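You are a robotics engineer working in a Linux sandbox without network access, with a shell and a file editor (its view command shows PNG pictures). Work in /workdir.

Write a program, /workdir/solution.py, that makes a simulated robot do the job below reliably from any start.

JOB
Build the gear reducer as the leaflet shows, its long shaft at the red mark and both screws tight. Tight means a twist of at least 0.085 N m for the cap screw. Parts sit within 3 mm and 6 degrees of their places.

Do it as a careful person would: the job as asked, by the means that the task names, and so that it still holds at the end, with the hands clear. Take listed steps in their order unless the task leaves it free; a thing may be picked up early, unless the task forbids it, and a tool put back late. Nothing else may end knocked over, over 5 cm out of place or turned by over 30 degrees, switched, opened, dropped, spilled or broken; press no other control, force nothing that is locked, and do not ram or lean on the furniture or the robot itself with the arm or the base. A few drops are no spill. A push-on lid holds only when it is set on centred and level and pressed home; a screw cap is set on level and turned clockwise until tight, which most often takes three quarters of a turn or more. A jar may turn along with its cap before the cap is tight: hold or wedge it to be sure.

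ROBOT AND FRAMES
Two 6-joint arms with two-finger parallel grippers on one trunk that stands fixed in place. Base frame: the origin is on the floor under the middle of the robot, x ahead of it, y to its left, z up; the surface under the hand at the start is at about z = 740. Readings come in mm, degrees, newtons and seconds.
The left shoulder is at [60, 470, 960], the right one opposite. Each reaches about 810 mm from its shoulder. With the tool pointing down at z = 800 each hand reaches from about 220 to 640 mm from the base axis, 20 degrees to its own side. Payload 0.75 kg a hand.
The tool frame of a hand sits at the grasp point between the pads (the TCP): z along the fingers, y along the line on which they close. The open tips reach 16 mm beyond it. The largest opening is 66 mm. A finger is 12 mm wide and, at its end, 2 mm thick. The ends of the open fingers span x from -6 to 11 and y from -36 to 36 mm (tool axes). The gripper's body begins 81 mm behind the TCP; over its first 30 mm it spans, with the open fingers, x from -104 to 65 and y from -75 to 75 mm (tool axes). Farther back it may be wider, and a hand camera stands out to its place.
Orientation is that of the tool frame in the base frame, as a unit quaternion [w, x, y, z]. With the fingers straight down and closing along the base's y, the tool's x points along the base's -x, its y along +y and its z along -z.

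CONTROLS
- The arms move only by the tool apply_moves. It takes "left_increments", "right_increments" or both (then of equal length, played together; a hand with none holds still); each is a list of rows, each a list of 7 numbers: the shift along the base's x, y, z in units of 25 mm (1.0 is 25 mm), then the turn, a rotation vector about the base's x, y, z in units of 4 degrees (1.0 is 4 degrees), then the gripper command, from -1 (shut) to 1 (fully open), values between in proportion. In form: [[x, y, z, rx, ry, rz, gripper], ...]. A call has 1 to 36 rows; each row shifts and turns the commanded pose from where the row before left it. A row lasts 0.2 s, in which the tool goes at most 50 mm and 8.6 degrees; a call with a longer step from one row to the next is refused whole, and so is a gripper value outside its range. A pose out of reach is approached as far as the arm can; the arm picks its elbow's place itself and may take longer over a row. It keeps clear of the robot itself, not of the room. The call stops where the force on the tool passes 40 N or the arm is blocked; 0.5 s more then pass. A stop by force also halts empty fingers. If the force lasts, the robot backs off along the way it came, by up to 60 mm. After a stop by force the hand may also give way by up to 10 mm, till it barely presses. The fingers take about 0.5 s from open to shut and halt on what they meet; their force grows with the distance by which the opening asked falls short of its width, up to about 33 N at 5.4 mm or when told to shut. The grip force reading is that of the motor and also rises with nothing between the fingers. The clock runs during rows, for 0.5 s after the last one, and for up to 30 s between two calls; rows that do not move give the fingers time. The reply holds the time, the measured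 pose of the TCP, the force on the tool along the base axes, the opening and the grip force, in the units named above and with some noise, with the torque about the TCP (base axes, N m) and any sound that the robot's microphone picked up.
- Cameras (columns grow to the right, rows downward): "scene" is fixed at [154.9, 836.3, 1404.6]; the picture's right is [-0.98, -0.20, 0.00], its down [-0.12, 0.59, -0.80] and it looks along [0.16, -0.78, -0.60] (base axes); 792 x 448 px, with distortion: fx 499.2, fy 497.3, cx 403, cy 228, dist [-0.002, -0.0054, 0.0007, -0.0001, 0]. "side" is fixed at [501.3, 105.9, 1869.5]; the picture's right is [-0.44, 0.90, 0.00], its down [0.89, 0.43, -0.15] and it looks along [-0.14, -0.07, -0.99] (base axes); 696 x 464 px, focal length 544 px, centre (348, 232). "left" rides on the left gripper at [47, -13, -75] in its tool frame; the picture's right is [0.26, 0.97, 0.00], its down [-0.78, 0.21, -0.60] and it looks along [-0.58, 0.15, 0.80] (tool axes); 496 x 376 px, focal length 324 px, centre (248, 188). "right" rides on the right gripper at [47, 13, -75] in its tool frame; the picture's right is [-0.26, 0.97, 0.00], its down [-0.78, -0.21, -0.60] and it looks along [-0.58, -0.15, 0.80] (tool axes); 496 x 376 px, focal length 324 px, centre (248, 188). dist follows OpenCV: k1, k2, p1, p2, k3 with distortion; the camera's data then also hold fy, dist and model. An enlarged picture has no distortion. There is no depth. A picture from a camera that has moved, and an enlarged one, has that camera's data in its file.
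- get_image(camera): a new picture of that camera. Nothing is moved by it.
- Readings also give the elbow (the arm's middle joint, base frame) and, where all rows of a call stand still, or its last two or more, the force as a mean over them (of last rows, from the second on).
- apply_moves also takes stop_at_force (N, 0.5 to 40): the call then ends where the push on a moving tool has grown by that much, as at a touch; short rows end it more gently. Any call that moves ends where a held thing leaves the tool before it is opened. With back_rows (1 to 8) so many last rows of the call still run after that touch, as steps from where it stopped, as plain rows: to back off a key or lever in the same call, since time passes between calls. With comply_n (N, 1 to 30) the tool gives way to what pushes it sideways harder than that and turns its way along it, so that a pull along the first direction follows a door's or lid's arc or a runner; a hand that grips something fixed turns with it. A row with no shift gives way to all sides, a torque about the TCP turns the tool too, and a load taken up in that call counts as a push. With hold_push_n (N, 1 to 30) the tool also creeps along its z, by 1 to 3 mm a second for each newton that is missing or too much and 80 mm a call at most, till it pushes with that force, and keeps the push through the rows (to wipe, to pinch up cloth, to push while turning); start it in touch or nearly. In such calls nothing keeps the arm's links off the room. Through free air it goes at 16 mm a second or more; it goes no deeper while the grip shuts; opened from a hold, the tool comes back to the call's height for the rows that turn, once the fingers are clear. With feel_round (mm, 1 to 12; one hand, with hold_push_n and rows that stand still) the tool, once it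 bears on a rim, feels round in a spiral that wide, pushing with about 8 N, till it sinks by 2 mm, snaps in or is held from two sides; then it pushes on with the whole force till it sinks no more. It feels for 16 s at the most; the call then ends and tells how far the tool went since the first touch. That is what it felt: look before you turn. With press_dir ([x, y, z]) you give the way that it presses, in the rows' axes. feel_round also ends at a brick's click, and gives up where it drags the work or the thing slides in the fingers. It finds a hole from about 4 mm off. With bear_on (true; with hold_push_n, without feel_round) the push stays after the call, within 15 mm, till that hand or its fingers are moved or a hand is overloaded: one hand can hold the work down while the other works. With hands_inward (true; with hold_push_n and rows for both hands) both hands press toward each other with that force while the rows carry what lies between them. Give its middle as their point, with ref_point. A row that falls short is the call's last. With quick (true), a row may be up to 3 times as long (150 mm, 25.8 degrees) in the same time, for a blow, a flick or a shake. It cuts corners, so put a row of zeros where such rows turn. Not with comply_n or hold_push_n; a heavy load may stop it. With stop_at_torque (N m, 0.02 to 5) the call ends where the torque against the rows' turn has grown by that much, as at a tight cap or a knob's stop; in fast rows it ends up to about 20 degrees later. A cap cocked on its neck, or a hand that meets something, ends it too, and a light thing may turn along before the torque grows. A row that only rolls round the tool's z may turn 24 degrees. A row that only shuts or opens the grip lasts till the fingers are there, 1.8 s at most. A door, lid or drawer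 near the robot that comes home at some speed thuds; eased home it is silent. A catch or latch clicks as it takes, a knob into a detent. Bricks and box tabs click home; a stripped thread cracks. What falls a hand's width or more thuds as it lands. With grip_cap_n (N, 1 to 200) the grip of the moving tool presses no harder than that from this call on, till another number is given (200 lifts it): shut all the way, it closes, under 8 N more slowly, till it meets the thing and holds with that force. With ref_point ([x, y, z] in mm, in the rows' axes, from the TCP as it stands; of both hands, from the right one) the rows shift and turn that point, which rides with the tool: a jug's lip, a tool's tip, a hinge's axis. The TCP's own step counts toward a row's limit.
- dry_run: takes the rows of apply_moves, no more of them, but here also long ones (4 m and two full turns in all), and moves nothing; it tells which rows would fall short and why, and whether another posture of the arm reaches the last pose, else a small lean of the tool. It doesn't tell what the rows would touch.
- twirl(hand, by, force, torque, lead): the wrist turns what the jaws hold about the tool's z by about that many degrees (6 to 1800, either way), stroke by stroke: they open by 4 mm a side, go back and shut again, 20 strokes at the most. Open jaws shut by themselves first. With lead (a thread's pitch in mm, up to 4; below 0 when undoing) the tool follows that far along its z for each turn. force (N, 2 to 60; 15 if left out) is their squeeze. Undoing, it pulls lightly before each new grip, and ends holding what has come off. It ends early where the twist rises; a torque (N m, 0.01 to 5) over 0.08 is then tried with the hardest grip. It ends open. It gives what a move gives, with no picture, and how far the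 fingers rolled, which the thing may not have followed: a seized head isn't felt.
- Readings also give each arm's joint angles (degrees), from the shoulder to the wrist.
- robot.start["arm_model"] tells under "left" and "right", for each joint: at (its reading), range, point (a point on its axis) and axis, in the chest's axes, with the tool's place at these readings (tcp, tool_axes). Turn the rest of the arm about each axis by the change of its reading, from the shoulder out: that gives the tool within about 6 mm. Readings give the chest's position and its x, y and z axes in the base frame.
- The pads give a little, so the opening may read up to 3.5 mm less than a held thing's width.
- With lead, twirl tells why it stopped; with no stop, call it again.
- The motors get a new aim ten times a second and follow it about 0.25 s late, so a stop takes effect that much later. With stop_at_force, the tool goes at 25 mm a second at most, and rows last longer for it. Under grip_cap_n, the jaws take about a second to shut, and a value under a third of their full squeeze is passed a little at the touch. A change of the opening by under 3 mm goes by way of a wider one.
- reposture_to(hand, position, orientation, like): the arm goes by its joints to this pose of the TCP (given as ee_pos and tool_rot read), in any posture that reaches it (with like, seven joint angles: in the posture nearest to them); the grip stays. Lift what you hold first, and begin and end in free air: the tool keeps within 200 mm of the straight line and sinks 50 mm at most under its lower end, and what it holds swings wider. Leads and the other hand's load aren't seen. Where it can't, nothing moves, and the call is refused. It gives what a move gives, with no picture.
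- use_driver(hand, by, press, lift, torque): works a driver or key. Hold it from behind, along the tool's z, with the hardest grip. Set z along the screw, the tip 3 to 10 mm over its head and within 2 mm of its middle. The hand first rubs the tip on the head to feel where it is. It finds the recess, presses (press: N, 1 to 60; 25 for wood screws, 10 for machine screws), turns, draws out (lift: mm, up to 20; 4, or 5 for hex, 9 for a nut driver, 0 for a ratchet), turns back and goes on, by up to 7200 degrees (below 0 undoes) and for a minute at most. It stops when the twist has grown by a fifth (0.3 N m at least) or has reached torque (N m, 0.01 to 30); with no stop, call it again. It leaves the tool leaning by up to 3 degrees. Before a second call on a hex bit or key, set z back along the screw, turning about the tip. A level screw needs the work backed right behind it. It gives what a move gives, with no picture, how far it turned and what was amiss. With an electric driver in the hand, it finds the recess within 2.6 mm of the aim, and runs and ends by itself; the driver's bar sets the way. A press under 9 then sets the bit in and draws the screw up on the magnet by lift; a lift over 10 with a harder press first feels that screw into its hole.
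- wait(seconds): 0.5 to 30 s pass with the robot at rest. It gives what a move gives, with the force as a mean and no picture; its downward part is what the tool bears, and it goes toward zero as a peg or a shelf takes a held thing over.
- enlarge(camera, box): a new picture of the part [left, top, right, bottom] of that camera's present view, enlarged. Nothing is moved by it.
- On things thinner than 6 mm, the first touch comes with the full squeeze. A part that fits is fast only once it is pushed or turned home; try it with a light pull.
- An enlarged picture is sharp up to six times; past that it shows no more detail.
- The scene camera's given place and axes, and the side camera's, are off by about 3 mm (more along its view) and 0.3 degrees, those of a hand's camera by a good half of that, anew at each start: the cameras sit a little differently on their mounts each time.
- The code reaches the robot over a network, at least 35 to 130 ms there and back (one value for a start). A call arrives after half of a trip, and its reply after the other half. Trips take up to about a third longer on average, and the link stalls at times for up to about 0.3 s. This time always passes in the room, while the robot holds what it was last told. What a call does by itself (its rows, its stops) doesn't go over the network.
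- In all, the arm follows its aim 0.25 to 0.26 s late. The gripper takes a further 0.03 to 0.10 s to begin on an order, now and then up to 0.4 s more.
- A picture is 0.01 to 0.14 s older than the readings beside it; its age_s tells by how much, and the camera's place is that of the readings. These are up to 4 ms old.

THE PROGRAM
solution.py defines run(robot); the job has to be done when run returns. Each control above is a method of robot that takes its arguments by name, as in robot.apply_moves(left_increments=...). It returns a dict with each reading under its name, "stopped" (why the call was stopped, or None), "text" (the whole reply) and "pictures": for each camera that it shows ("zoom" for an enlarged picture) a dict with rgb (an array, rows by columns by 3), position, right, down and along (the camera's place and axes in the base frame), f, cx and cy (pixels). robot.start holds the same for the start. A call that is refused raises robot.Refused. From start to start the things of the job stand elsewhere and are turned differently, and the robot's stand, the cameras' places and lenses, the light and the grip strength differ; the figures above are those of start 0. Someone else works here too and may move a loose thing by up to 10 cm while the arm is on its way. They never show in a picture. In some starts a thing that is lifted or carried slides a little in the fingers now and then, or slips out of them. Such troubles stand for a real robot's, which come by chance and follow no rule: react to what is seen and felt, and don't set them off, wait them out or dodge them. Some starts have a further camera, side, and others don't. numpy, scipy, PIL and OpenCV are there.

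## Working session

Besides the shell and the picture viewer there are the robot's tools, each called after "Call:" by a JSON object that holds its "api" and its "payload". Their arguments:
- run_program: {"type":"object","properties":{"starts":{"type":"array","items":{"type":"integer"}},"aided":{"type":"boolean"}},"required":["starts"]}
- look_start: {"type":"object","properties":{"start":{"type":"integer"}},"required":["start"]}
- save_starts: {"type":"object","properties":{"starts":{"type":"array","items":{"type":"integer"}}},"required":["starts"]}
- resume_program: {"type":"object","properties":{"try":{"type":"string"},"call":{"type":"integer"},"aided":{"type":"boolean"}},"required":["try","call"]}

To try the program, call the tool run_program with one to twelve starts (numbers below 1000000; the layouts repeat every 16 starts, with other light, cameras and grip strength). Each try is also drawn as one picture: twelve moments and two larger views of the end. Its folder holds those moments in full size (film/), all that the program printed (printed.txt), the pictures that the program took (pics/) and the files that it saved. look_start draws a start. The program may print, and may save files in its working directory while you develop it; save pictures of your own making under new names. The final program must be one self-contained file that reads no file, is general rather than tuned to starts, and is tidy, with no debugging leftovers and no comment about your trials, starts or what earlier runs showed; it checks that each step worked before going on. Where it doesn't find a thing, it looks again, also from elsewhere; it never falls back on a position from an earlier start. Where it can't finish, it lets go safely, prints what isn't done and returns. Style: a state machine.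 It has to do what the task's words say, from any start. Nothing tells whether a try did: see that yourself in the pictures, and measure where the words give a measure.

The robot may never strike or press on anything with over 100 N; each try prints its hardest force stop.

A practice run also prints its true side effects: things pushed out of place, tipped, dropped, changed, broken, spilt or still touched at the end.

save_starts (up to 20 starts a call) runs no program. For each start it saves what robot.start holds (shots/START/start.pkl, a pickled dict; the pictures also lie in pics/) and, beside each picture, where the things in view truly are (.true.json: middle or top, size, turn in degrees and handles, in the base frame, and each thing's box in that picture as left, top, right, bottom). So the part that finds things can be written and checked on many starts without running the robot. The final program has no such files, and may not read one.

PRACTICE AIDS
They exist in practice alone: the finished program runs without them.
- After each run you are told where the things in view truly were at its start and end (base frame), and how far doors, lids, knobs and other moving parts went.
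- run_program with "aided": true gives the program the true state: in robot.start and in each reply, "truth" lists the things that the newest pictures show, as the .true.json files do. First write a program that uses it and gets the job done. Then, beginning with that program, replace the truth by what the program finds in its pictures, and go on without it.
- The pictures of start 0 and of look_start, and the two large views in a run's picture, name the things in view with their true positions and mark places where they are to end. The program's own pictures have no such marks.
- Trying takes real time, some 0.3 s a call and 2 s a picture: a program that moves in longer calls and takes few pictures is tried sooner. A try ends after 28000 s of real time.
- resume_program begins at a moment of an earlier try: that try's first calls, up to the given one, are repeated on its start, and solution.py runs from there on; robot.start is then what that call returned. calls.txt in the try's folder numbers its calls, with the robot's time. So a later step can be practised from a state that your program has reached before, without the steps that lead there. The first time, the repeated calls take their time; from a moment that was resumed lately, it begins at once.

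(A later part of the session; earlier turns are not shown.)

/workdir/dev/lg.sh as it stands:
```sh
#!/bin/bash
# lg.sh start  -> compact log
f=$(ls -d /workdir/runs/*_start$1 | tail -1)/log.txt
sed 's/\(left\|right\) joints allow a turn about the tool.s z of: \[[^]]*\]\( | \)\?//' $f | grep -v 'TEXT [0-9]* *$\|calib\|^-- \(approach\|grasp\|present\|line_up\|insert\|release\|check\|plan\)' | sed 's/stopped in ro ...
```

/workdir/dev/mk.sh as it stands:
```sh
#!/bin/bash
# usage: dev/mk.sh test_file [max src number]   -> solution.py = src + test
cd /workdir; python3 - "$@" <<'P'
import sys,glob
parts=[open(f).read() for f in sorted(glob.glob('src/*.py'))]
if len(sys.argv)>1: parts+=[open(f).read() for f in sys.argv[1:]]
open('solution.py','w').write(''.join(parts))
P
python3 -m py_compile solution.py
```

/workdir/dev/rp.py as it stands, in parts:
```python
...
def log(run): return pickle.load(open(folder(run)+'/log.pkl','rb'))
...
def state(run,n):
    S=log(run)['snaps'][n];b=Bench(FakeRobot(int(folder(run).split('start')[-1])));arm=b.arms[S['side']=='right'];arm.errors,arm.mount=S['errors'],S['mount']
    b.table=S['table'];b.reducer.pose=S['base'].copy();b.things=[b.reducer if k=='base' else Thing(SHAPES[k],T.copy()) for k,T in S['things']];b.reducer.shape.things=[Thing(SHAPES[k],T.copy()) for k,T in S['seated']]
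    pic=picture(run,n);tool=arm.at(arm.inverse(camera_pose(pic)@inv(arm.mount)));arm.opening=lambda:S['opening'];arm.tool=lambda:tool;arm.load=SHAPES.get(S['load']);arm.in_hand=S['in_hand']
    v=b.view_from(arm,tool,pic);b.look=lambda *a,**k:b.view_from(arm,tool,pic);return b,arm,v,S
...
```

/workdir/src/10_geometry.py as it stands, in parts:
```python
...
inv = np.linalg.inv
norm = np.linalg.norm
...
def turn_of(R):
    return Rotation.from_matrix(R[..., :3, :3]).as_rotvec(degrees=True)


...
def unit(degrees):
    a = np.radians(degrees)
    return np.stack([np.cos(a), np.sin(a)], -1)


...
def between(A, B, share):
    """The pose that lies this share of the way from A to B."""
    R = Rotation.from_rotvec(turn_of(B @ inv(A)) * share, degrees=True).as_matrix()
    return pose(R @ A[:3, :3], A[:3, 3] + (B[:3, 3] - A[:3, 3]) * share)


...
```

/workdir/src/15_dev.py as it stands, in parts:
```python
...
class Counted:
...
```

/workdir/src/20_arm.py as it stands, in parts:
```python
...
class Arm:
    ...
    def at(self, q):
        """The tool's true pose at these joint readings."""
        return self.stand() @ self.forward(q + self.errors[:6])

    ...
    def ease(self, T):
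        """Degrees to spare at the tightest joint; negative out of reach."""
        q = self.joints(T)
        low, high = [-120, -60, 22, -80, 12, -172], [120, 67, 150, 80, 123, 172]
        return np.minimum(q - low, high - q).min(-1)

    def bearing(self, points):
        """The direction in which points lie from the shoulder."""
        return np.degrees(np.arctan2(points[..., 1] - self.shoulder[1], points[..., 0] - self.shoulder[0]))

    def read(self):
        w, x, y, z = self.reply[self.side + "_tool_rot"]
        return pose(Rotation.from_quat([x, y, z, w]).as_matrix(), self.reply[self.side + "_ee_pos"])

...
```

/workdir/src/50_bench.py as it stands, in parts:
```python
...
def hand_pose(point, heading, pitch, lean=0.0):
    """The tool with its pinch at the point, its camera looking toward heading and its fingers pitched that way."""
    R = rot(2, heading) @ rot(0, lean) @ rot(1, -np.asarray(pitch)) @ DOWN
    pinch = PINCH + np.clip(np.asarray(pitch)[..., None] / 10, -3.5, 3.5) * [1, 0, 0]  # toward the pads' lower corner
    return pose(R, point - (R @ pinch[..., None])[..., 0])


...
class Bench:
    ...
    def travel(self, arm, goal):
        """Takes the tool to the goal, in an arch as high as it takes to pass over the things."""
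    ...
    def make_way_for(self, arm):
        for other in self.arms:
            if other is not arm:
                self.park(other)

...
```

View /tmp/a.png

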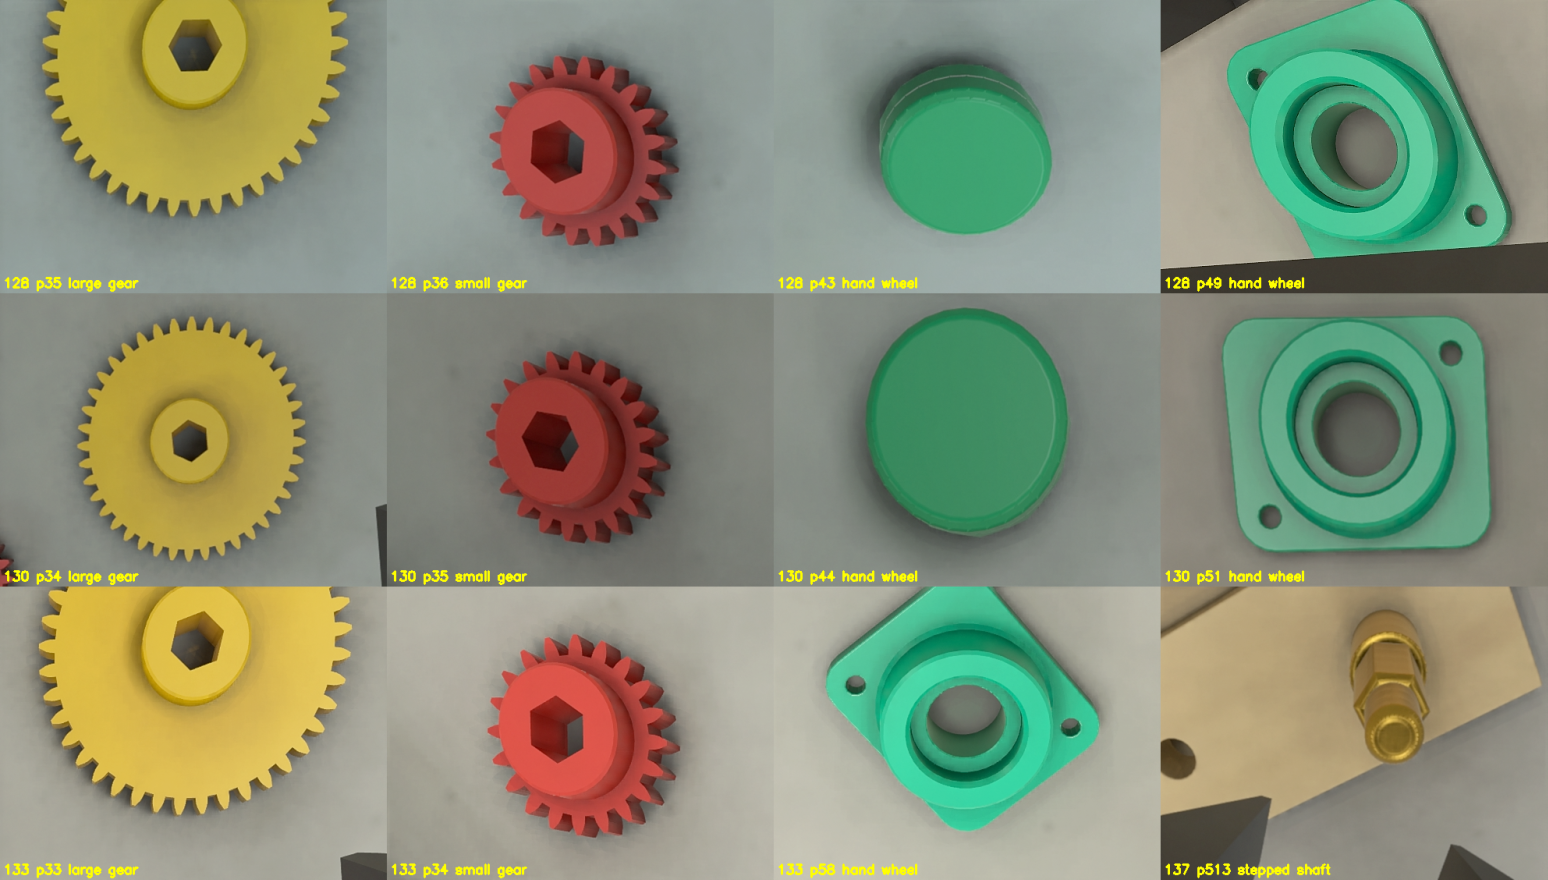

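```bash
cd /workdir; ls runs | sed 's/_start.*//' | uniq -c | tr '\n' ' '; echo; grep -l -i 'wheel' runs/01[3-8]*/printed.txt | tr '\n' ' '; for f in runs/01[5-7]*/printed.txt; do echo == $f; grep -i -A7 'put.*gear\|== .*gear\|wheel' $f | grep -i 'hex\|teeth\|wheel' | cut -c1-170 | head -24; done 2>/dev/null | head -110
```

```text
      1 002       1 003       1 004       1 005       1 006       1 007       1 008       1 009       1 010       3 011       2 012       1 013       1 014       2 015       4 017      12 018      12 019       2 020 
runs/017_start0/printed.txt runs/017_start16/printed.txt runs/017_start32/printed.txt runs/018_start64/printed.txt runs/018_start80/printed.txt == runs/015_start32/printed.txt
== runs/015_start48/printed.txt
== runs/017_start0/printed.txt
  hex 48.0 try 0 [ 0.05  0.1  -0.12 -0.   -0.08 49.31] -> [ 0.19 -0.19  0.11  0.46  0.44 45.93] [ 0.  -0.7  5.3] 
  hex 48.0 try 0 [-0.04 -0.2  -0.07  0.03 -0.27 50.86] -> [-0.38 -0.56 -0.12  1.84 -1.63 45.82] [2.  1.4 6.6] 
  hex 26.0 try 0 [-0.17  0.18 -0.19 -0.83 -0.9  26.99] -> [ 0.17 -0.36  0.16  0.1   0.61 23.93] [-1.3 -3.8  3.9] 
  hex 26.0 try 0 [-0.16 -0.11 -0.06 -0.42  0.25 26.85] -> [-0.05 -0.09 -0.06  0.52 -0.54 23.35] [-4.9 -7.1 -1.1] 
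  teeth 10 try 0 [-0.84 -0.82 -0.05  2.22 -2.78 22.21] -> [-1.45 -0.7  -0.15  2.96 -4.44 20.16] [-1.3 -0.2 32.1] 
===== hand wheel right 2.99 25.0 310.0 150.0 610 1218.4
inspect hand wheel 0.83 60 [-0.73 -0.06 -0.   -0.64 -4.04 -0.35] [o66]
  wheel 17.0 try 0 [-0.23  0.02 -0.02 -0.97 -0.3  20.79] -> [ 0.02  0.03 -0.14 -0.17 -0.33  9.08] [2.2 2.8 2. ] 
== runs/017_start16/printed.txt
  hex 48.0 try 0 [-0.45  0.24 -0.21 -0.37 -0.49 50.79] -> [ 0.57 -0.35  0.03  1.24  1.87 46.04] [ 0.7 -1.2  4.1] 
  hex 48.0 try 0 [ 0.07 -0.05  0.15  0.16  0.21 50.07] -> [-0.59 -0.31  0.15  0.85 -1.26 45.24] [-2.7 -4.2  3. ] 
    arm.settle(G(level+2,a+da,e),.7 if kind in('xy','wheel') else 1.5);w0=where()
    arm.settle(G(level+2,a+da,e),.7 if kind in('xy','wheel') else 1.5);w0=where()
== runs/017_start32/printed.txt
  hex 48.0 try 0 [-0.07 -0.05  0.14 -0.62  0.77 50.24] -> [ 0.17 -0.43 -0.04  1.21  0.73 45.9 ] [0.4 0.3 7.3] 
  hex 48.0 try 0 [-0.05  0.08  0.01 -0.54 -0.07 48.84] -> [-0.07 -0.59  0.13  3.02  0.6  45.87] [-1.  -1.6  5. ] 
  hex 26.0 try 0 [-0.02  0.05 -0.07 -0.09 -0.17 27.71] -> [ 0.22  0.13 -0.06 -0.26  0.31 23.59] [-0.6 -1.8  5.9] 
  hex 26.0 try 0 [-0.06  0.14  0.12 -0.78 -0.36 27.78] -> [-0.21 -0.35  0.14  1.83  0.54 23.11] [-2.5 -4.9  2.8] 
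  teeth 10 try 0 [-1.18 -0.76 -0.01  4.01 -2.96 22.49] -> [-1.36 -1.04  0.31  4.5  -3.92 19.95] [-3.6 -3.8 28.5] 
===== hand wheel right 3.01 25.0 310.0 150.0 663 1395.0
inspect hand wheel 0.85 61 [-0.71 -0.3   0.    0.43 -3.32 -0.39] [o86]
  wheel 17.0 try 0 [-0.13  0.13  0.12 -0.22 -0.73 19.39] -> [-0.28 -0.37  0.09  0.43 -1.08 15.68] [5.1 8.8 1. ] 
  wheel 17.0 try 1 [ 0.39  0.57 -8.88 -1.71  1.22 17.42] -> [-0.14  0.13 -8.92 -0.12 -0.74 16.01] [3.1 5.7 1.8] 
  wheel 17.0 try 2 [  0.29   0.33 -18.07   0.05   0.47  17.37] -> [ -0.33  -0.42 -17.78   0.56  -0.15  15.68] [5.4 9.4 2.8] 
  wheel 17.0 try 3 [ -0.28  -0.04 -27.09   0.14  -1.18  15.77] -> [  0.12  -0.44 -26.96   0.98   0.93  15.85] [ 0.1 -0.1 -1.7] 
  wheel 17.0 try 4 [ -0.11  -0.13 -35.4   -2.46   4.51  19.5 ] -> [ -0.34  -0.03 -35.92  -3.28   3.07  15.44] [-2.4 -3.9  3.7] 
  wheel 17.0 try 5 [ -0.16  -0.11 -45.14  -8.91   9.89  18.05] -> [  0.04   0.28 -45.21  -8.97  10.32  11.07] [-1.3 -1.9  0.9] 
== runs/017_start48/printed.txt
```

```bash
cd /workdir; grep -v '^inspect\|^ *base\|^ *held\|^\[o' runs/017_start0/printed.txt | grep -A75 '== small gear' | cut -c1-190 | head -90; sed -n 50,75p dev/test_rest.py
```

```text
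===== small gear left 2.76 20.0 40.0 20.0 382 705.6
grasp [-0.23  1.59  1.05] [ 0.03  0.   -0.12 -0.76 -0.08 -0.79] open 26.8 [-0.    0.   -0.   -0.48  0.03 -0.68]
lifted 26.8 [ 1.4 -3.5 -2.7] None
sight held 0.92 58 [-0.12  0.16  0.09  0.56  0.87  0.27] base 0.44 68 [ 0.26 -0.44  0.49  0.16  0.25  0.95] [o30]
  xy 79.0 try 0 [-0.02 -0.17  0.22 -0.47  0.04 80.76] -> [ 0.17 -0.   -0.28 -0.04 -0.43 74.37] [ 0.9 -1.3  1.3] 
  xy 62.0 try 0 [ 0.06  0.12 -0.15 -0.63  0.02 64.24] -> [ 0.36  0.    0.09 -0.2  -0.34 57.21] [ 1.  -0.9  1. ] 
  hex 48.0 try 0 [ 0.05  0.1  -0.12 -0.   -0.08 49.31] -> [ 0.19 -0.19  0.11  0.46  0.44 45.93] [ 0.  -0.7  5.3] 
blocked [o31] [([398.0, 108.0, 813.0], -132.0, 1), ([396.0, 47.0, 804.0], -122.0, 0), ([394.0, -12.0, 804.0], -143.0, 0)]
rolled [ -1.16   2.86 -53.03  -0.59  -1.5   36.81]  [o32] [([398.0, 109.0, 813.0], -167.0, 2), ([396.0, 48.0, 804.0], -122.0, 0), ([394.0, -12.0, 804.0], -143.0, 0)]
  near [ -0.36   0.25 -53.65  -0.07  -0.01   0.15] [-2.1  1.2  7.5]
  home [  0.05   0.03 -53.54   0.     0.28   0.07] [ 2.4 -1.1  8.9]
check 0.77 62 [ -0.02   0.3  -74.97   0.83  -0.74  -1.86] 0.62 124 [o33] [([399.0, 109.0, 794.0], -167.0, 0)]
===== large gear right 2.06 15.0 330.0 150.0 416 759.6
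grasp [-0.39 -0.28  1.02] [-0.1   0.1   0.22 -0.39 -0.28  1.02] open 26.3 [ 0.14  0.09 -0.02  0.15 -0.46  0.48]
lifted 26.3 [ 0.1  0.4 -4. ] None
sight held 0.96 85 [ 0.04  0.17 -0.39 -0.28  0.08  0.08] base 0.0 0 [ 0.  0. -0.  0.  0.  0.] [o35]
  xy 62.0 try 0 [ 0.08  0.2   0.41 -0.73  0.23 63.22] -> [-0.51 -0.17  0.34 -0.27 -1.22 56.27] [2.5 1.3 1.2] 
  hex 48.0 try 0 [-0.04 -0.2  -0.07  0.03 -0.27 50.86] -> [-0.38 -0.56 -0.12  1.84 -1.63 45.82] [2.  1.4 6.6] 
blocked [o36] [([399.0, 109.0, 813.0], -168.0, 0), ([397.0, 49.0, 805.0], -122.0, 2), ([394.0, -12.0, 804.0], -143.0, 0)]
rolled [ -2.49   1.11 -53.96  -1.77  -0.98  35.68]  [o37] [([399.0, 109.0, 813.0], -168.0, 0), ([396.0, 47.0, 805.0], -145.0, 1), ([394.0, -12.0, 804.0], -143.0, 0)]
  teeth 10 try 0 [ -0.21   0.08 -54.08  -1.48  -0.33   8.89] -> [ -0.03   0.01 -54.29  -1.3   -1.05   7.88] [-5.  -8.1  7.7] 
blocked [o38] [([399.0, 106.0, 813.0], -167.0, 4), ([396.0, 47.0, 805.0], -145.0, 0), ([394.0, -12.0, 804.0], -143.0, 0)]
rolled [ -0.58   0.01 -68.06  -2.15  -1.29   0.09]  [o39] [([399.0, 109.0, 813.0], -157.0, 0), ([396.0, 46.0, 804.0], -157.0, 0), ([394.0, -12.0, 804.0], -143.0, 0)]
  home [ -0.52  -0.09 -68.05  -1.01  -1.65  -0.33] [-0.4  0.6 18. ]
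check 0.78 67 [ -0.59  -1.6  113.99   1.02   0.88  -2.09] 0.59 127 [o40] [([399.0, 109.0, 794.0], -150.0, 0), ([397.0, 47.0, 794.0], 22.0, 0)]
===== small gear right 1.27 15.0 20.0 150.0 451 820.3
grasp [ 0.42 -0.98  0.26] [-0.08 -0.06 -0.03  0.42 -0.98  0.26] open 26.8 [-0.03 -0.25  0.02 -0.43 -0.3   0.11]
lifted 26.8 [-0.4 -0.3 -3.9] None
sight held 0.91 58 [ 0.54  0.43  0.02 -0.34  0.1   0.92] base 0.61 77 [ 0.44  0.42  0.1   0.03  1.08 -0.43] [o42]
  xy 40.0 try 0 [ 0.33 -0.37 -0.21  1.45  1.23 43.05] -> [ 0.03  0.36  0.36 -0.32  0.23 33.49] [-1.3 -0.9  0.8] 
  hex 26.0 try 0 [-0.17  0.18 -0.19 -0.83 -0.9  26.99] -> [ 0.17 -0.36  0.16  0.1   0.61 23.93] [-1.3 -3.8  3.9] 
blocked [o43] [([399.0, 109.0, 813.0], -153.0, 0), ([397.0, 48.0, 805.0], -158.0, 1), ([394.0, -12.0, 804.0], -143.0, 0)]
rolled [ -1.67  -1.48 -53.62  -0.81   0.06  12.21]  [o44] [([399.0, 108.0, 813.0], -94.0, 0), ([396.0, 47.0, 805.0], 166.0, 1), ([394.0, -12.0, 804.0], -143.0, 0)]
  near [ -0.53   0.06 -53.94  -1.04  -0.48   1.3 ] [3.3 8.1 1. ]
  home [ -0.27   0.01 -54.13  -0.4   -0.3    0.88] [0.1 0.5 1.5]
check 0.79 64 [-0.82 -0.26 76.75  0.92  1.15 -2.16] 0.42 89 [o45] [([399.0, 108.0, 794.0], -90.0, 0), ([397.0, 47.0, 794.0], -10.0, 0), ([397.0, 47.0, 816.0], -15.0, 0)]
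===== large gear right 0.61 0.0 310.0 150.0 478 865.7
grasp [-0.31 -0.33  0.46] [-0.01 -0.03 -0.15 -0.31 -0.33  0.46] open 26.9 [ 0.05 -0.22 -0.   -0.28 -0.12  0.32]
lifted 26.9 [ 0.   0.4 -2.7] None
sight held 0.93 83 [-0.18  0.02  0.25  0.37 -0.65  0.34] base 0.0 0 [ 0.  0. -0. -0.  0.  0.] [o47]
  xy 40.0 try 0 [ 0.02  0.16 -0.09 -0.42 -0.35 41.01] -> [ 0.18 -0.05 -0.07 -0.08  1.28 31.99] [3.2 2.5 0. ] 
  hex 26.0 try 0 [-0.16 -0.11 -0.06 -0.42  0.25 26.85] -> [-0.05 -0.09 -0.06  0.52 -0.54 23.35] [-4.9 -7.1 -1.1] 
  teeth 10 try 0 [-0.84 -0.82 -0.05  2.22 -2.78 22.21] -> [-1.45 -0.7  -0.15  2.96 -4.44 20.16] [-1.3 -0.2 32.1] 
blocked [o48] [([399.0, 108.0, 813.0], -94.0, 0), ([397.0, 47.0, 804.0], 166.0, 0), ([396.0, -10.0, 805.0], -139.0, 5)]
rolled [  1.51   1.46 -13.76  -2.79   5.44   9.84]  [o49] [([399.0, 108.0, 813.0], -94.0, 0), ([397.0, 47.0, 804.0], 166.0, 0), ([392.0, -15.0, 805.0], -142.0, 5)]
  teeth 10 try 1 [-0.02  0.48  2.05 -0.87  1.03 11.1 ] -> [-0.09 -0.36  2.33  0.14 -0.15  6.19] [0.5 1.3 4.2] 
  home [-0.27 -0.63  2.33  0.73 -0.81  5.45] [-2.2 -3.9  9.6]
check 0.95 104 [   0.25    0.26 -156.43   -0.46    0.91    0.24] 0.37 56 [o50] [([399.0, 108.0, 794.0], -88.0, 0), ([396.0, 48.0, 794.0], -12.0, 0), ([396.0, 48.0, 816.0], -19.0, 0), ([395.0
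===== bridge bar left 0.47 0.0 0.0 0.0 514 927.1
grasp [-1.11  1.26  0.71] [-0.09 -0.2  -0.2  -0.41  0.36  0.11] open 27.6 [ 0.19  0.31 -0.17  1.13 -0.81 -0.54]
lifted 27.6 [ 0.1  0.  -4.4] None
sight held 0.82 79 [-0.92  0.18  0.16 -0.07  0.11  0.44] base 0.59 26 [ 0.05 -0.46  1.12 -0.07 -1.01 -0.43] [o52]
  xy 30.0 try 0 [ 0.25 -0.65  0.18  1.42 -0.2  32.97] -> [-0.02  0.24 -0.01 -1.31 -0.17 23.26] [-1.4  1.3 -0.6] 
  xy 13.0 try 0 [ 0.06  0.14  0.12  0.39 -0.47 15.78] -> [ 0.16 -0.41  0.01  1.44  0.87 11.62] [-1.4 -0.5  1.6] 
     slide [-1.44 -0.87] [ 0.05  0.15 -0.09 -0.38 -0.27  7.27] [ 2.8 -2.2 -3.7]
  home [ 0.22 -0.34  0.04  0.71  0.27  0.73] [-2.5  2.4  3.3]
check 0.84 85 [ 0.   -0.24 -0.15  0.94  0.49  0.19] 0.54 94 [o53] [([397.0, 47.0, 837.0], -91.0, 0)]
===== screw left inf 0.0 0.0 0.0 544 981.0
===== screw right 0.49 0.0 60.0 140.0 544 981.0
grasp [-0.05 -1.53 -1.08] [-0.45  0.07  0.15  0.16  0.21  0.11] open 8.2 [ 0.17 -0.3  -0.   -1.22 -0.09 -0.17]
lifted 8.2 [ 0.4 -0.2 -3. ] None
sight held 0.83 35 [-3.28  0.18 -0.    0.94 -0.48 -0.5 ] base 0.79 26 [-0.49  0.08 -0.9   0.89  0.26  2.88] [o55]
target 0.57 13 [0.33 1.14 1.84] [o56]
  xy 30.0 try 0 [-0.05  0.03  0.11  0.14 -0.03 32.36] -> [ 0.18 -0.08  0.12  0.25 -0.32 24.61] [0.8 0.9 0.8] 
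  xy 20.0 try 0 [ 0.11  0.01  0.12  0.42  0.47 23.82] -> [ 0.93 -0.53  0.01  2.32  3.57 23.41] [ 2.3  2.8 15.3] 
     slide [-2. -2.] [ 1.16 -0.65  0.05  1.79  2.85 23.29] [ 3.   3.7 13.4]
     slide [-3.79 -4.  ] [ 0.64 -0.32  0.18 -3.64 -2.8  19.85] [3.3 3.5 0. ]
     slide [-1.79 -2.  ] [-0.2   0.07  0.03 -3.62 -3.56 14.53] [-0.5 -0.6  2.1]
  in 12 [-0.43  0.19  0.03 -2.49 -2.21 10.54] [-3.5 -3.8 -0.4]
  in 8 [-0.56  0.38  0.04 -2.22 -1.33  6.65] [-4.  -3.8  2.1]
  in 4 [ 0.05  0.11  0.3  -1.7   0.27  4.36] [0.4 0.4 7.9]
head level 109.36 [o58]
   seen 0.87 40 [-1.13  1.62] level 109.76 [o59]
twirl 1121.3 [ -0.08 -10.18 -15.47] 65.9 the twist at the wrist rose to the torque asked for ingers rolled: 150.0 | strokes: 4 | stopped: the twist at the wrist rose to the torque asked for
   seen 0.83 38 [-1.63  2.03] level 109.84 [o60]
twirl 1144.2 [ 2.31 -5.57 -9.76] 65.5 the twist at the wrist rose to the torque asked for ingers rolled: 0.0 | strokes: 2 | stopped: the twist at the wrist rose to the torque asked for
   seen 0.85 39 [-0.38  1.86] level 109.99 [o61]
twirl 1166.7 [ 0.94 -2.65 -8.7 ] 66.0 the twist at the wrist rose to the torque asked for ingers rolled: 0.0 | strokes: 2 | stopped: the twist at the wrist rose to the torque asked for
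   seen 0.83 38 [-0.11  1.96] level 110.2 [o62]
twirl 1189.0 [ 1.2  -1.11 -8.51] 66.2 the twist at the wrist rose to the torque asked for ingers rolled: 0.0 | strokes: 2 | stopped: the twist at the wrist rose to the torque asked for
   seen 0.89 41 [-0.12  2.05] level 110.38 [o63]
twirl 1211.2 [-0.04  0.64 -7.7 ] 65.8 the twist at the wrist rose to the torque asked for ingers rolled: 0.0 | strokes: 2 | stopped: the twist at the wrist rose to the torque asked for
   seen 0.87 40 [-0.21  1.78] level 109.8 [o64]
check 0.97 31 [ 0.07  0.24 84.79 -2.16  1.7   1.28] 0.77 30 [o65] []
===== hand wheel right 2.99 25.0 310.0 150.0 610 1218.4
grasp [ 0.17 -0.17  0.5 ] [ 0.07  0.08 -0.19  0.17 -0.17  0.5 ] open 40.9 [-0.16 -0.09  0.19 -0.45 -0.66  0.08]
lifted 40.9 [ 0.3  0.5 -2.7] None
sight held 0.89 57 [-2.83 -0.95  0.    1.14 -2.02  0.32] base 0.35 18 [ 0.08 -0.23 -0.51 -1.04  0.49 -0.  ] [o67]
target 0.0 0 [ 0. -0.  0.] [o68]
  wheel 17.0 try 0 [-0.23  0.02 -0.02 -0.97 -0.3  20.79] -> [ 0.02  0.03 -0.14 -0.17 -0.33  9.08] [2.2 2.8 2. ] 
                arm.reply=b.robot.apply_moves(**{arm.side+'_increments':[[0,0,0,0,0,-1.5 if kind!='teeth' else -.4,-1]]*9},hold_push_n=3,press_dir=[0,0,-1],ref_point=ref.tolist());arm.forget_command()
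                w=where();say('rolled',w,arm.reply['text'].split('chest axes')[-1][60:300],snap(b,arm,'rolled',box()),tr(b,'shaft'))
                if passed(): da=w[2]-a;break
            if k: arm.line(G(level+3,where()[2],e),4)
            arm.settle(G(level+2,a+da,e),.7 if kind in('xy','wheel') else 1.5);w0=where()
            r=arm.line(G(level-deep-1,a+da,e),2,free=False);say(' ',kind,level,'try',k,w0,'->',where(),arm.force(),r or '')
            bias=np.zeros(2)
            for _ in range(3 if kind in('xy','wheel') else 0):
                if passed() or norm(where()[3:5]-e)<.3: break
                bias-=np.clip(where()[3:5]-e,-2,2);arm.line(G(level-deep-1,a+da,e+bias),2,free=False);say('     slide',bias,where(),arm.force())
            if passed(): break
            if k==0 and kind!='xy': say('blocked',snap(b,arm,'blocked',box()),tr(b,'shaft'))
        else: ok=False;say('FAILED',snap(b,arm,'failed',box()));break
        a+=da;off=(off+[dx,dy]+where()[3:5])/2 if k else off
    if ok and s is SCREW:
        for z in (12,8,4):
            arm.line(G(z,a,off),2,free=False);say('  in',z,where(),arm.force())
            if where()[5]>z+2: break
    elif ok:
        if where()[5]>10: arm.line(G(4,a,off),6,free=False);say('  near',where(),arm.force())
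        arm.line(G(-2.5,a,off),3,free=False);say('  home',where(),arm.force())
    T=arm.tool()@arm.in_hand
    if s is SCREW and ok: tighten(b,arm,step,P,pitch,mode);arm.load=None
    else: arm.set_grip(s.width+2*RELEASE_GAP);arm.load=None
    r=arm.line(shift(z=8)@arm.tool(),4);arm.grip=min(66,s.width+2*GAP);arm.line(shift(z=min(step.entry,25)+17)@arm.tool(),10)
    t=Thing(s,R.pose@upright(step.place[:3,3],yaw_of(inv(R.pose)@T)));v=b.look(arm,b.outline(t,30));others=b.bodies()
```

```bash
cd /workdir; for s in 128 129 130 131 132 133 135 137 138 139 140 141; do echo "== $s: $(dev/lg.sh $s | grep -c '=====') legs; $(dev/lg.sh $s | grep '!!!!' | sed 's/!!!! //; s/Setback//; s/the //' | uniq -c | tr -s ' ' | tr '\n' ';' | cut -c1-420)"; done; for s in 130 131 132 137; do dev/lg.sh $s | grep -B4 -A6 'slipped' | cut -c1-200 | head -14; done; grep -h 'TEXT' runs/019_start139/log.txt | grep -i body | head -3
```

```text
== 128: 7 legs;  1 ("bearing doesn't sit in its place"); 1 Jam('bearing hangs 9 mm above its place'); 3 Jam('bearing hangs 12 mm above its place'); 1 Jam('bearing hangs 11 mm above its place');
== 129: 9 legs;  1 Jam('blue housing hangs 3 mm above its place'); 1 Jam('green housing hangs 4 mm above its place'); 1 Jam('blue housing hangs 2 mm above its place'); 1 ("bearing doesn't sit in its place"); 1 Jam('bearing hangs 11 mm above its place'); 2 Jam('bearing hangs 12 mm above its place'); 1 Jam('bearing hangs 11 mm above its place'); 1 Jam('bearing hangs 12 mm above its place');
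== 130: 8 legs;  1 Lost('bearing slipped from the fingers'); 1 Lost("long shaft isn't where it was"); 6 ('not found: long shaft');
== 131: 11 legs;  1 Lost("bearing isn't where it was"); 1 Lost('bearing slipped from the fingers'); 1 Lost("long shaft isn't where it was"); 6 ('not found: long shaft');
== 132: 8 legs;  1 Lost("blue housing isn't where it was"); 1 Lost("long shaft isn't where it was"); 6 ('not found: long shaft');
== 133: 14 legs;  1 Jam('green housing hangs 4 mm above its place'); 1 Jam('blue housing hangs 3 mm above its place'); 1 Jam('bearing hangs 6 mm above its place'); 5 ('left hand met something on its way'); 1 Lost("short shaft isn't where it was"); 1 ('not found: short shaft'); 5 Lost("short shaft can't be reached");
== 135: 12 legs;  1 ("bearing doesn't sit in its place"); 4 Lost("bearing wasn't caught");
== 137: 19 legs;  1 Lost("bearing isn't where it was"); 1 Jam('bearing hangs 8 mm above its place'); 1 Jam('bearing hangs 10 mm above its place'); 1 Lost("stepped shaft isn't where it was"); 6 ('not found: stepped shaft');
== 138: 6 legs;  1 ("blue housing doesn't sit in its place"); 1 ("long shaft doesn't sit in its place"); 1 Lost("long shaft isn't where it was"); 4 ('not found: long shaft');
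== 139: 8 legs;  7 ('right hand met something on its way');
== 140: 11 legs;  1 Jam('blue housing has slid in the fingers'); 1 Jam('screw hangs 18 mm above its place'); 1 ("screw doesn't sit in its place"); 1 Jam('screw hangs 19 mm above its place'); 1 ("screw doesn't sit in its place"); 1 Lost("screw isn't where it was"); 1 ("screw doesn't sit in its place"); 1 Lost("screw isn't where it was");
== 141: 3 legs;  1 Lost("long shaft isn't where it was"); 6 ('not found: long shaft');
===== leg bearing left 3.17 pitch 20.0 340.0 [635.3 302.2 738.9] False
  inspect bearing 0.91 98 [-0. -0. -0. -2.3 0.4 1.4] [p211]
  grasp [-0.1 -0.1 -0. 0.2 0.4 0.1] 24.8
      TEXT 219 the held thing left the tool
!!!! Lost('the bearing slipped from the fingers')
-- recover l bearing t 401.5 call 219
-- take_stock l bearing t 406.2 call 221
  identify small gear 0.44 0.44 0.18 0.18 [411.4 149.2 749.1] 7.58 0.33 [p225]
  identify bearing 0.75 0.75 1.0 1.0 [603.3 224.2 743.7] 0.0 0.28 [p226]
  stock []
===== leg bearing left 3.17 pitch 20.0 340.0 [606.6 224. 738.9] False
===== leg bearing left 5.3 pitch 30.0 260.0 [328.8 241.7 739. ] False
  inspect bearing 0.71 77 [-0. 0. -0. 0.3 -0. 0.8] [p208]
  grasp [-0.2 -0. -0.2 -0.3 -0.5 0.2] 24.7
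      TEXT 215 the held thing left the tool
!!!! Lost('the bearing slipped from the fingers')
-- recover l bearing t 399.1 call 215
-- take_stock l bearing t 403.6 call 217
  identify small gear 0.42 0.42 0.22 0.22 [527. 116.7 732.1] -2.65 3.29 [p222]
  identify bearing 0.69 0.69 0.76 0.76 [403.3 168.3 741.9] 0.0 0.47 [p223]
  stock []
===== leg bearing left 5.1 pitch 30.0 0.0 [403.5 170.8 739. ] False
      TEXT 104 right hand out of reach, approached as far as the arm can: row 22 (row 22: the arm would meet the robot's body; short by 9.0 mm and 1.0 degrees) | right joints allow a turn about the tool's z of: [170.0, -180.0]
      TEXT 106 right hand out of reach, approached as far as the arm can: row 3 (row 3: the arm would meet the robot's body; short by 4.0 mm and 0.0 degrees) | right joints allow a turn about the tool's z of: [0.0, -180.0]
      TEXT 110 right hand out of reach, approached as far as the arm can: row 1 (row 1: the arm would meet the robot's body; short by 6.0 mm and 0.0 degrees) | right joints allow a turn about the tool's z of: [90.0, 0.0]
```

```bash
cd /workdir; grep -n -B8 -m1 'met something' runs/019_start133/log.txt | cut -c1-330; cat > /tmp/s.py <<'E'
exec(open('/workdir/dev/rp.py').read())
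M=log(133)['moves']
b,arm,v,S=state(133,272)
for m in M:
    side,here,path,aim,there,speed,load,force,mom,free=m
    T=arm.at(path[-1])
    if side=='left' and norm(T[:2,3]-[633,319])<30 and T[2,3]<790: print(path[-1],'aim-path',aim-path[-1],'miss',there-path[-1],(arm.at(there)-T)[:3,3],force,arm.ease(T))
E
python3 /tmp/s.py | head -8; cat > dev/t_body.py <<'E'

def run(robot):
    robot = Counted(robot); bench = Bench(robot); out = []
    for arm in bench.arms[1:]:
        bench.make_way_for(arm)
        p = np.array([400.0, arm.shoulder[1] * 0.25, 950.0])
        bench.travel(arm, hand_pose(p, arm.bearing(p), 0))
        for az in (-60, -30, 0, 25, 50):
            for z, turn, pitch in ((760, 0, 0), (760, 90, 0), (760, -90, 0), (760, -60, -25), (760, 0, 30), (760, -90, 30), (900, 0, 0), (1000, 0, 0), (760, 150, 0)):
                a, b = (np.r_[r * unit(az), z] for r in (350, 100))
                if norm(b[:2] - arm.shoulder[:2]) < 200: continue
                A, B = (hand_pose(c, arm.bearing(a * .6) + turn, pitch) for c in (a, b))
                rows, before = [], arm.command
                for T in [A] + [between(A, B, k / 25) for k in range(1, 26)]:
                    rows.append(np.r_[(T[:3, 3] - before[:3, 3]) / 25, turn_of(T @ inv(before)) / 4].tolist() + [1]); before = T
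                try: r = robot.dry_run(**{arm.side + "_increments": rows}); out.append((az, z, turn, pitch, A, B, r["text"]))
                except robot.Refused as e: out.append((az, z, turn, pitch, A, B, str(e)))
    pickle.dump(out, open("body.pkl", "wb"))
E
dev/mk.sh dev/t_body.py
```

```text
358-      TEXT 270 left joints allow a turn about the tool's z of: [250.0, -100.0]
359-  inspect bearing 0.68 73 [0. -0. -0. -0.9 1.6 1. ] [p272]
360--- grasp l bearing t 511.0 call 271
361-      TEXT 272 left joints allow a turn about the tool's z of: [250.0, -90.0]
362-      TEXT 273 left joints allow a turn about the tool's z of: [250.0, -100.0]
363-      TEXT 274 left joints allow a turn about the tool's z of: [250.0, -90.0]
364-      TEXT 275 left joints allow a turn about the tool's z of: [250.0, -90.0]
365-      TEXT 276 left joints allow a turn about the tool's z of: [250.0, -90.0]
366:!!!! Setback('the left hand met something on its way')
[-22.27  50.11  72.06  33.12  43.73 -76.93] aim-path [ 0.12 -0.46 -0.03  0.16 -0.2  -0.15] miss [-0.06 -0.33  0.15  0.46 -0.24 -0.34] [ 1.25 -0.55  3.18] [0.9 0.6 3.8] 16.892261758206203
[-22.27  50.11  72.06  33.12  43.73 -76.93] aim-path [ 0.12 -0.46 -0.79 -0.16  0.2   0.15] miss [-0.04 -0.26 -0.02 -0.06 -0.03  0.24] [ 0.74 -0.92  2.66] [-5.4  1.4  6. ] 16.89226175820623
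[-22.27  50.11  72.06  33.12  43.73 -76.93] aim-path [ 0.12 -0.46 -0.41  0.16  0.   -0.15] miss [-0.06 -0.28  0.08  0.39 -0.07 -0.25] [ 0.95 -0.34  2.88] [-3.3  1.5  6.2] 16.892261758206203
[-22.27  51.32  71.92  33.77  42.85 -77.83] aim-path [ 0.12 -0.46 -0.78  0.16 -0.2  -0.15] miss [-0.09 -0.92 -0.88  0.07  0.37  0.47] [ 6.52 -2.96 14.18] [-4.8  1.2 17.4] 15.675254768246546
[-22.27  51.32  71.92  33.77  42.85 -77.83] aim-path [ 0.12 -0.46 -0.02  0.   -0.2  -0.15] miss [-0.08 -0.88 -0.89  0.39 -0.24 -0.05] [ 8.31 -3.89 14.48] [ 2.2 -1.2 25.8] 15.675254768246546
[-22.27  50.13  72.    33.11  43.76 -76.91] aim-path [ 0.   -0.46 -0.79  0.16 -0.2  -0.15] miss [ 0.13 -0.46  0.44  0.37 -0.41 -0.17] [0.83 1.26 2.87] [-4.4  2.1  7.5] 16.866288465897256
[-22.27  50.13  72.    33.11  43.76 -76.91] aim-path [-0.12 -0.46 -0.79 -0.16  0.2   0.  ] miss [ 0.1  -0.4   0.27  0.32 -0.33 -0.01] [1.23 0.76 3.07] [-3.8  1.3  8.3] 16.866288465897256
[-22.27  50.13  72.    33.11  43.76 -76.91] aim-path [-0.12 -0.46 -0.79 -0.16  0.2   0.  ] miss [ 0.08 -0.28  0.03 -0.07 -0.1   0.34] [1.02 0.08 2.66] [-4.8  2.1 10.6] 16.866288465897256
```

Call:
{"api": "run_program", "payload": {"starts": [0], "aided": true}}

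```text
start 0: the program ran to its end; ended at 11 s after 47 calls; force stops 0; side effects: none; picture: runs/021_start0/film.png
truly, at the start (base frame, mm): reducer base middle [397.0, 48.0, 786.0], turned -92.0 degrees; flanged housing middle [269.0, 377.0, 751.0], turned 168.0 degrees; ball bearing middle [337.0, 408.0, 746.0], turned -133.0 degrees; long shaft middle [476.0, 334.0, 795.0], turned -95.0 degrees; flanged housing middle [241.0, 300.0, 750.0], turned 171.0 degrees; ball bearing middle [492.0, 135.0, 746.0], turned -131.0 degrees; short shaft middle [470.0, 275.0, 786.0], turned -95.0 degrees; flanged housing middle [331.0, 263.0, 751.0], turned 75.0 degrees; ball bearing middle [486.0, 191.0, 746.0], turned 55.0 degrees; stepped shaft middle [481.0, 394.0, 786.0], turned -95.0 degrees; small gear middle [280.0, -126.0, 751.0], turned -110.0 degrees; large gear middle [266.0, -237.0, 751.0], turned 5.0 degrees; small gear middle [424.0, -252.0, 751.0], turned -36.0 degrees; large gear middle [327.0, -361.0, 751.0], turned 73.0 degrees; bridge bar middle [280.0, 49.0, 757.0], turned -97.0 degrees; hand wheel middle [535.0, -365.0, 751.0], turned 106.0 degrees
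truly, at the end (base frame, mm): reducer base middle [397.0, 48.0, 786.0], turned -92.0 degrees; flanged housing middle [269.0, 377.0, 751.0], turned 168.0 degrees; ball bearing middle [337.0, 408.0, 746.0], turned -133.0 degrees; long shaft middle [476.0, 334.0, 795.0], turned -95.0 degrees; flanged housing middle [241.0, 300.0, 750.0], turned 171.0 degrees; ball bearing middle [492.0, 135.0, 746.0], turned -131.0 degrees; short shaft middle [470.0, 275.0, 786.0], turned -95.0 degrees; flanged housing middle [331.0, 263.0, 751.0], turned 75.0 degrees; ball bearing middle [486.0, 191.0, 746.0], turned 55.0 degrees; stepped shaft middle [481.0, 394.0, 786.0], turned -95.0 degrees; small gear middle [280.0, -126.0, 751.0], turned -110.0 degrees; large gear middle [266.0, -237.0, 751.0], turned 5.0 degrees; small gear middle [424.0, -252.0, 751.0], turned -36.0 degrees; large gear middle [327.0, -361.0, 751.0], turned 73.0 degrees; bridge bar middle [280.0, 49.0, 757.0], turned -97.0 degrees; hand wheel middle [535.0, -365.0, 751.0], turned 106.0 degrees
```

```bash
cd /workdir; python3 - <<'E'
import pickle,glob
O=pickle.load(open(sorted(glob.glob('runs/*_start0/body.pkl'))[-1],'rb'))
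print(O[18][-1][:900]);print()
for o in O: print(o[:4], o[-1][:230].replace('\n',' '))
E
```

```text
right hand would fall short: row 13, 14, 15, 16, 17, 18, 19, 20, 21, 22, 23, 24, 25, 26 (row 13: the arm would meet the robot's body; short by 12.0 mm and 0.0 degrees; no clear posture reaches the last pose from here)

(-60, 760, 0, 0) right hand would fall short: row 1, 2, 3, 4, 5, 6, 7, 8, 9, 10, 11, 12, 13, 14, 15, 16, 17, 18, 19, 20, 21, 22, 23, 24, 25, 26 (row 1: the arm would meet the robot's body; short by 84.0 mm and 8.0 degrees; no clear posture reaches
(-60, 760, 90, 0) right hand would fall short: row 1, 2, 3, 4, 5, 6, 7, 8, 9, 10, 11, 12, 13, 14, 15, 16, 17, 18, 19, 20, 21, 22, 23, 24, 25, 26 (row 1: the arm would meet the robot's body; short by 74.0 mm and 26.0 degrees; no clear posture reache
(-60, 760, -90, 0) right hand would fall short: row 1, 2, 3, 4, 5, 6, 7, 8, 9, 10, 11, 12, 13, 14, 15, 16, 17, 18, 19, 20, 21, 22, 23, 24, 25, 26 (row 1: the arm would meet the robot's body; short by 41.0 mm and 6.0 degrees; no clear posture reaches
(-60, 760, -60, -25) right hand would fall short: row 1, 2, 3, 4, 5, 6, 7, 8, 9, 10, 11, 12, 13, 14, 15, 16, 17, 18, 19, 20, 21, 22, 23, 24, 25, 26 (row 1: the arm would meet the robot's body; short by 40.0 mm and 4.0 degrees; no clear posture reaches
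(-60, 760, 0, 30) right hand would fall short: row 1, 2, 3, 4, 5, 6, 7, 8, 9, 10, 11, 12, 13, 14, 15, 16, 17, 18, 19, 20, 21, 22, 23, 24, 25, 26 (row 1: the arm would meet the robot's body; short by 90.0 mm and 12.0 degrees; no clear posture reache
(-60, 760, -90, 30) right hand would fall short: row 1, 2, 3, 4, 5, 6, 7, 8, 9, 10, 11, 12, 13, 14, 15, 16, 17, 18, 19, 20, 21, 22, 23, 24, 25, 26 (row 1: the arm would meet the robot's body; short by 69.0 mm and 12.0 degrees; no clear posture reache
(-60, 900, 0, 0) every row is in reach
(-60, 1000, 0, 0) every row is in reach
(-60, 760, 150, 0) right hand would fall short: row 1, 2, 3, 4, 5, 6, 7, 8, 9, 10, 11, 12, 13, 14, 15, 16, 17, 18, 19, 20, 21, 22, 23, 24, 25, 26 (row 1: the arm would meet the robot's body; short by 82.0 mm and 40.0 degrees; no clear posture reache
(-30, 760, 0, 0) right hand would fall short: row 9, 10, 11, 12, 13, 14, 15, 16, 17, 18, 19, 20, 21, 22, 23, 24, 25, 26 (row 9: the arm would meet the robot's body; short by 11.0 mm and 0.0 degrees; no clear posture reaches the last pose from here
(-30, 760, 90, 0) right hand would fall short: row 11, 12, 13, 14, 15, 16, 17, 18, 19, 20, 21, 22, 23, 24, 25, 26 (row 11: the arm would meet the robot's body; short by 11.0 mm and 0.0 degrees; no clear posture reaches the last pose from here)
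(-30, 760, -90, 0) right hand would fall short: row 11, 12, 13, 14, 15, 16, 17, 18, 19, 20, 21, 22, 23, 24, 25, 26 (row 11: the arm would meet the robot's body; short by 4.0 mm and 0.0 degrees; no clear posture reaches the last pose from here)
(-30, 760, -60, -25) right hand would fall short: row 15, 16, 17, 18, 19, 20, 21, 22, 23, 24, 25, 26 (row 15: the arm would meet the robot's body; short by 12.0 mm and 0.0 degrees; no clear posture reaches the last pose from here)
(-30, 760, 0, 30) right hand would fall short: row 6, 7, 8, 9, 10, 11, 12, 13, 14, 15, 16, 17, 18, 19, 20, 21, 22, 23, 24, 25, 26 (row 6: the arm would meet the robot's body; short by 8.0 mm and 0.0 degrees; no clear posture reaches the last pose f
(-30, 760, -90, 30) right hand would fall short: row 6, 7, 8, 9, 10, 11, 12, 13, 14, 15, 16, 17, 18, 19, 20, 21, 22, 23, 24, 25, 26 (row 6: the arm would meet the robot's body; short by 11.0 mm and 0.0 degrees; no clear posture reaches the last pose 
(-30, 900, 0, 0) every row is in reach
(-30, 1000, 0, 0) every row is in reach
(-30, 760, 150, 0) right hand would fall short: row 9, 10, 11, 12, 13, 14, 15, 16, 17, 18, 19, 20, 21, 22, 23, 24, 25, 26 (row 9: the arm would meet the robot's body; short by 8.0 mm and 0.0 degrees; no clear posture reaches the last pose from here)
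(0, 760, 0, 0) right hand would fall short: row 13, 14, 15, 16, 17, 18, 19, 20, 21, 22, 23, 24, 25, 26 (row 13: the arm would meet the robot's body; short by 12.0 mm and 0.0 degrees; no clear posture reaches the last pose from here)
(0, 760, 90, 0) right hand would fall short: row 14, 15, 16, 17, 18, 19, 20, 21, 22, 23, 24, 25, 26 (row 14: the arm would meet the robot's body; short by 5.0 mm and 0.0 degrees; no clear posture reaches the last pose from here)
(0, 760, -90, 0) right hand would fall short: row 15, 16, 17, 18, 19, 20, 21, 22, 23, 24, 25, 26 (row 15: the arm would meet the robot's body; short by 10.0 mm and 0.0 degrees; no clear posture reaches the last pose from here)
(0, 760, -60, -25) right hand would fall short: row 1, 2, 3, 4, 18, 19, 20, 21, 22, 23, 24, 25, 26 (row 1: joint 2 at its end (1 is at the shoulder); short by 37.0 mm and 6.0 degrees; no clear posture reaches the last pose from here)
(0, 760, 0, 30) right hand would fall short: row 10, 11, 12, 13, 14, 15, 16, 17, 18, 19, 20, 21, 22, 23, 24, 25, 26 (row 10: the arm would meet the robot's body; short by 7.0 mm and 0.0 degrees; no clear posture reaches the last pose from here)
(0, 760, -90, 30) right hand would fall short: row 10, 11, 12, 13, 14, 15, 16, 17, 18, 19, 20, 21, 22, 23, 24, 25, 26 (row 10: the arm would meet the robot's body; short by 9.0 mm and 0.0 degrees; no clear posture reaches the last pose from here)
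(0, 900, 0, 0) every row is in reach
(0, 1000, 0, 0) right hand would fall short: row 1 (row 1: the arm is stretched; short by 6.0 mm and 1.0 degrees; another posture of the arm reaches the last pose)
(0, 760, 150, 0) right hand would fall short: row 13, 14, 15, 16, 17, 18, 19, 20, 21, 22, 23, 24, 25, 26 (row 13: the arm would meet the robot's body; short by 10.0 mm and 0.0 degrees; no clear posture reaches the last pose from here)
(25, 760, 0, 0) right hand would fall short: row 1, 2, 3, 4, 5, 6, 7, 8, 9, 10, 11, 12, 13, 14, 15, 16, 17, 18, 19, 20, 21, 22, 23, 24, 25, 26 (row 1: joint 2 at its end (1 is at the shoulder); short by 120.0 mm and 11.0 degrees; no clear posture
(25, 760, 90, 0) right hand would fall short: row 1, 2, 3, 4, 5, 6, 7, 8, 9, 10, 12, 13, 14, 15, 16, 17, 18, 19, 20, 21, 22, 23, 24, 25, 26 (row 1: joint 2 at its end (1 is at the shoulder); short by 110.0 mm and 39.0 degrees; no clear posture rea
(25, 760, -90, 0) right hand would fall short: row 1, 2, 3, 4, 5, 6, 7, 8, 9, 10, 13, 14, 15, 16, 17, 18, 19, 20, 21, 22, 23, 24, 25, 26 (row 1: joint 2 at its end (1 is at the shoulder); short by 117.0 mm and 20.0 degrees; no clear posture reaches
(25, 760, -60, -25) right hand would fall short: row 1, 2, 3, 4, 5, 6, 7, 8, 9, 10, 11, 12, 13, 14, 15, 16, 17, 18, 19, 20, 21, 22, 23, 24, 25, 26 (row 1: joint 2 at its end (1 is at the shoulder); short by 191.0 mm and 22.0 degrees; no clear posture
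(25, 760, 0, 30) right hand would fall short: row 8, 9, 10, 11, 12, 13, 14, 15, 16, 17, 18, 19, 20, 21, 22, 23, 24, 25, 26 (row 8: the arm would meet the robot's body; short by 11.0 mm and 0.0 degrees; no clear posture reaches the last pose from h
(25, 760, -90, 30) right hand would fall short: row 1, 2, 3, 4, 5, 6, 7, 8, 9, 10, 11, 12, 13, 14, 15, 16, 17, 18, 19, 20, 21, 22, 23, 24, 25, 26 (row 1: joint 2 at its end (1 is at the shoulder); short by 74.0 mm and 14.0 degrees; no clear posture 
(25, 900, 0, 0) right hand would fall short: row 1, 2, 3, 4, 5, 6, 7, 8, 9, 10, 11, 12, 13 (row 1: the arm is stretched; short by 131.0 mm and 14.0 degrees; another posture of the arm reaches the last pose)
(25, 1000, 0, 0) right hand would fall short: row 1, 2, 3, 4, 5, 6, 7, 8, 9, 10, 11, 12, 13, 14, 15, 16, 17, 18, 19 (row 1: the arm is stretched; short by 156.0 mm and 17.0 degrees; another posture of the arm reaches the last pose)
(25, 760, 150, 0) right hand would fall short: row 1, 2, 3, 4, 5, 6, 7, 8, 9, 10, 11, 12, 13, 14, 15, 16, 17, 18, 19, 20, 21, 22, 23, 24, 25, 26 (row 1: joint 2 at its end (1 is at the shoulder); short by 107.0 mm and 57.0 degrees; no clear posture
(50, 760, 0, 0) right hand would fall short: row 1, 2, 3, 4, 5, 6, 7, 8, 9, 10, 11, 12, 13, 14, 15, 16, 17, 18, 19, 20, 21, 22, 23, 24, 25, 26 (row 1: joint 2 at its end (1 is at the shoulder); short by 247.0 mm and 20.0 degrees; no clear posture
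(50, 760, 90, 0) right hand would fall short: row 1, 2, 3, 4, 5, 6, 7, 8, 9, 10, 11, 12, 13, 14, 15, 16, 17, 18, 19, 20, 21, 22, 23, 24, 25, 26 (row 1: joint 2 at its end (1 is at the shoulder); short by 241.0 mm and 65.0 degrees; no clear posture
(50, 760, -90, 0) right hand would fall short: row 1, 2, 3, 4, 5, 6, 7, 8, 9, 10, 11, 12, 13, 14, 15, 16, 17, 18, 19, 20, 21, 22, 23, 24, 25, 26 (row 1: joint 2 at its end (1 is at the shoulder); short by 247.0 mm and 28.0 degrees; no clear posture
(50, 760, -60, -25) right hand would fall short: row 1, 2, 3, 4, 5, 6, 7, 8, 9, 10, 11, 12, 13, 14, 15, 16, 17, 18, 19, 20, 21, 22, 23, 24, 25, 26 (row 1: the arm is stretched; short by 303.0 mm and 22.0 degrees; no clear posture reaches the last pos
(50, 760, 0, 30) right hand would fall short: row 1, 2, 3, 4, 5, 6, 7, 8, 9, 10, 11, 12, 13, 14, 15, 16, 17, 18, 19, 20, 21, 22, 23, 24, 25, 26 (row 1: joint 2 at its end (1 is at the shoulder); short by 103.0 mm and 10.0 degrees; no clear posture
(50, 760, -90, 30) right hand would fall short: row 1, 2, 3, 4, 5, 6, 7, 8, 9, 10, 11, 12, 13, 14, 15, 16, 17, 18, 19, 20, 21, 22, 23, 24, 25, 26 (row 1: joint 2 at its end (1 is at the shoulder); short by 197.0 mm and 25.0 degrees; no clear posture
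(50, 900, 0, 0) right hand would fall short: row 1, 2, 3, 4, 5, 6, 7, 8, 9, 10, 11, 12, 13, 14, 15, 16, 17, 18, 19, 20, 21 (row 1: the arm is stretched; short by 256.0 mm and 22.0 degrees; another posture of the arm reaches the last pose)
(50, 1000, 0, 0) right hand would fall short: row 1, 2, 3, 4, 5, 6, 7, 8, 9, 10, 11, 12, 13, 14, 15, 16, 17, 18, 19, 20, 21, 22, 23, 24, 25 (row 1: the arm is stretched; short by 279.0 mm and 24.0 degrees; another posture of the arm reaches the la
(50, 760, 150, 0) right hand would fall short: row 1, 2, 3, 4, 5, 6, 7, 8, 9, 10, 11, 12, 13, 14, 15, 16, 17, 18, 19, 20, 21, 22, 23, 24, 25, 26 (row 1: the arm is stretched; short by 242.0 mm and 90.0 degrees; no clear posture reaches the last pos
```

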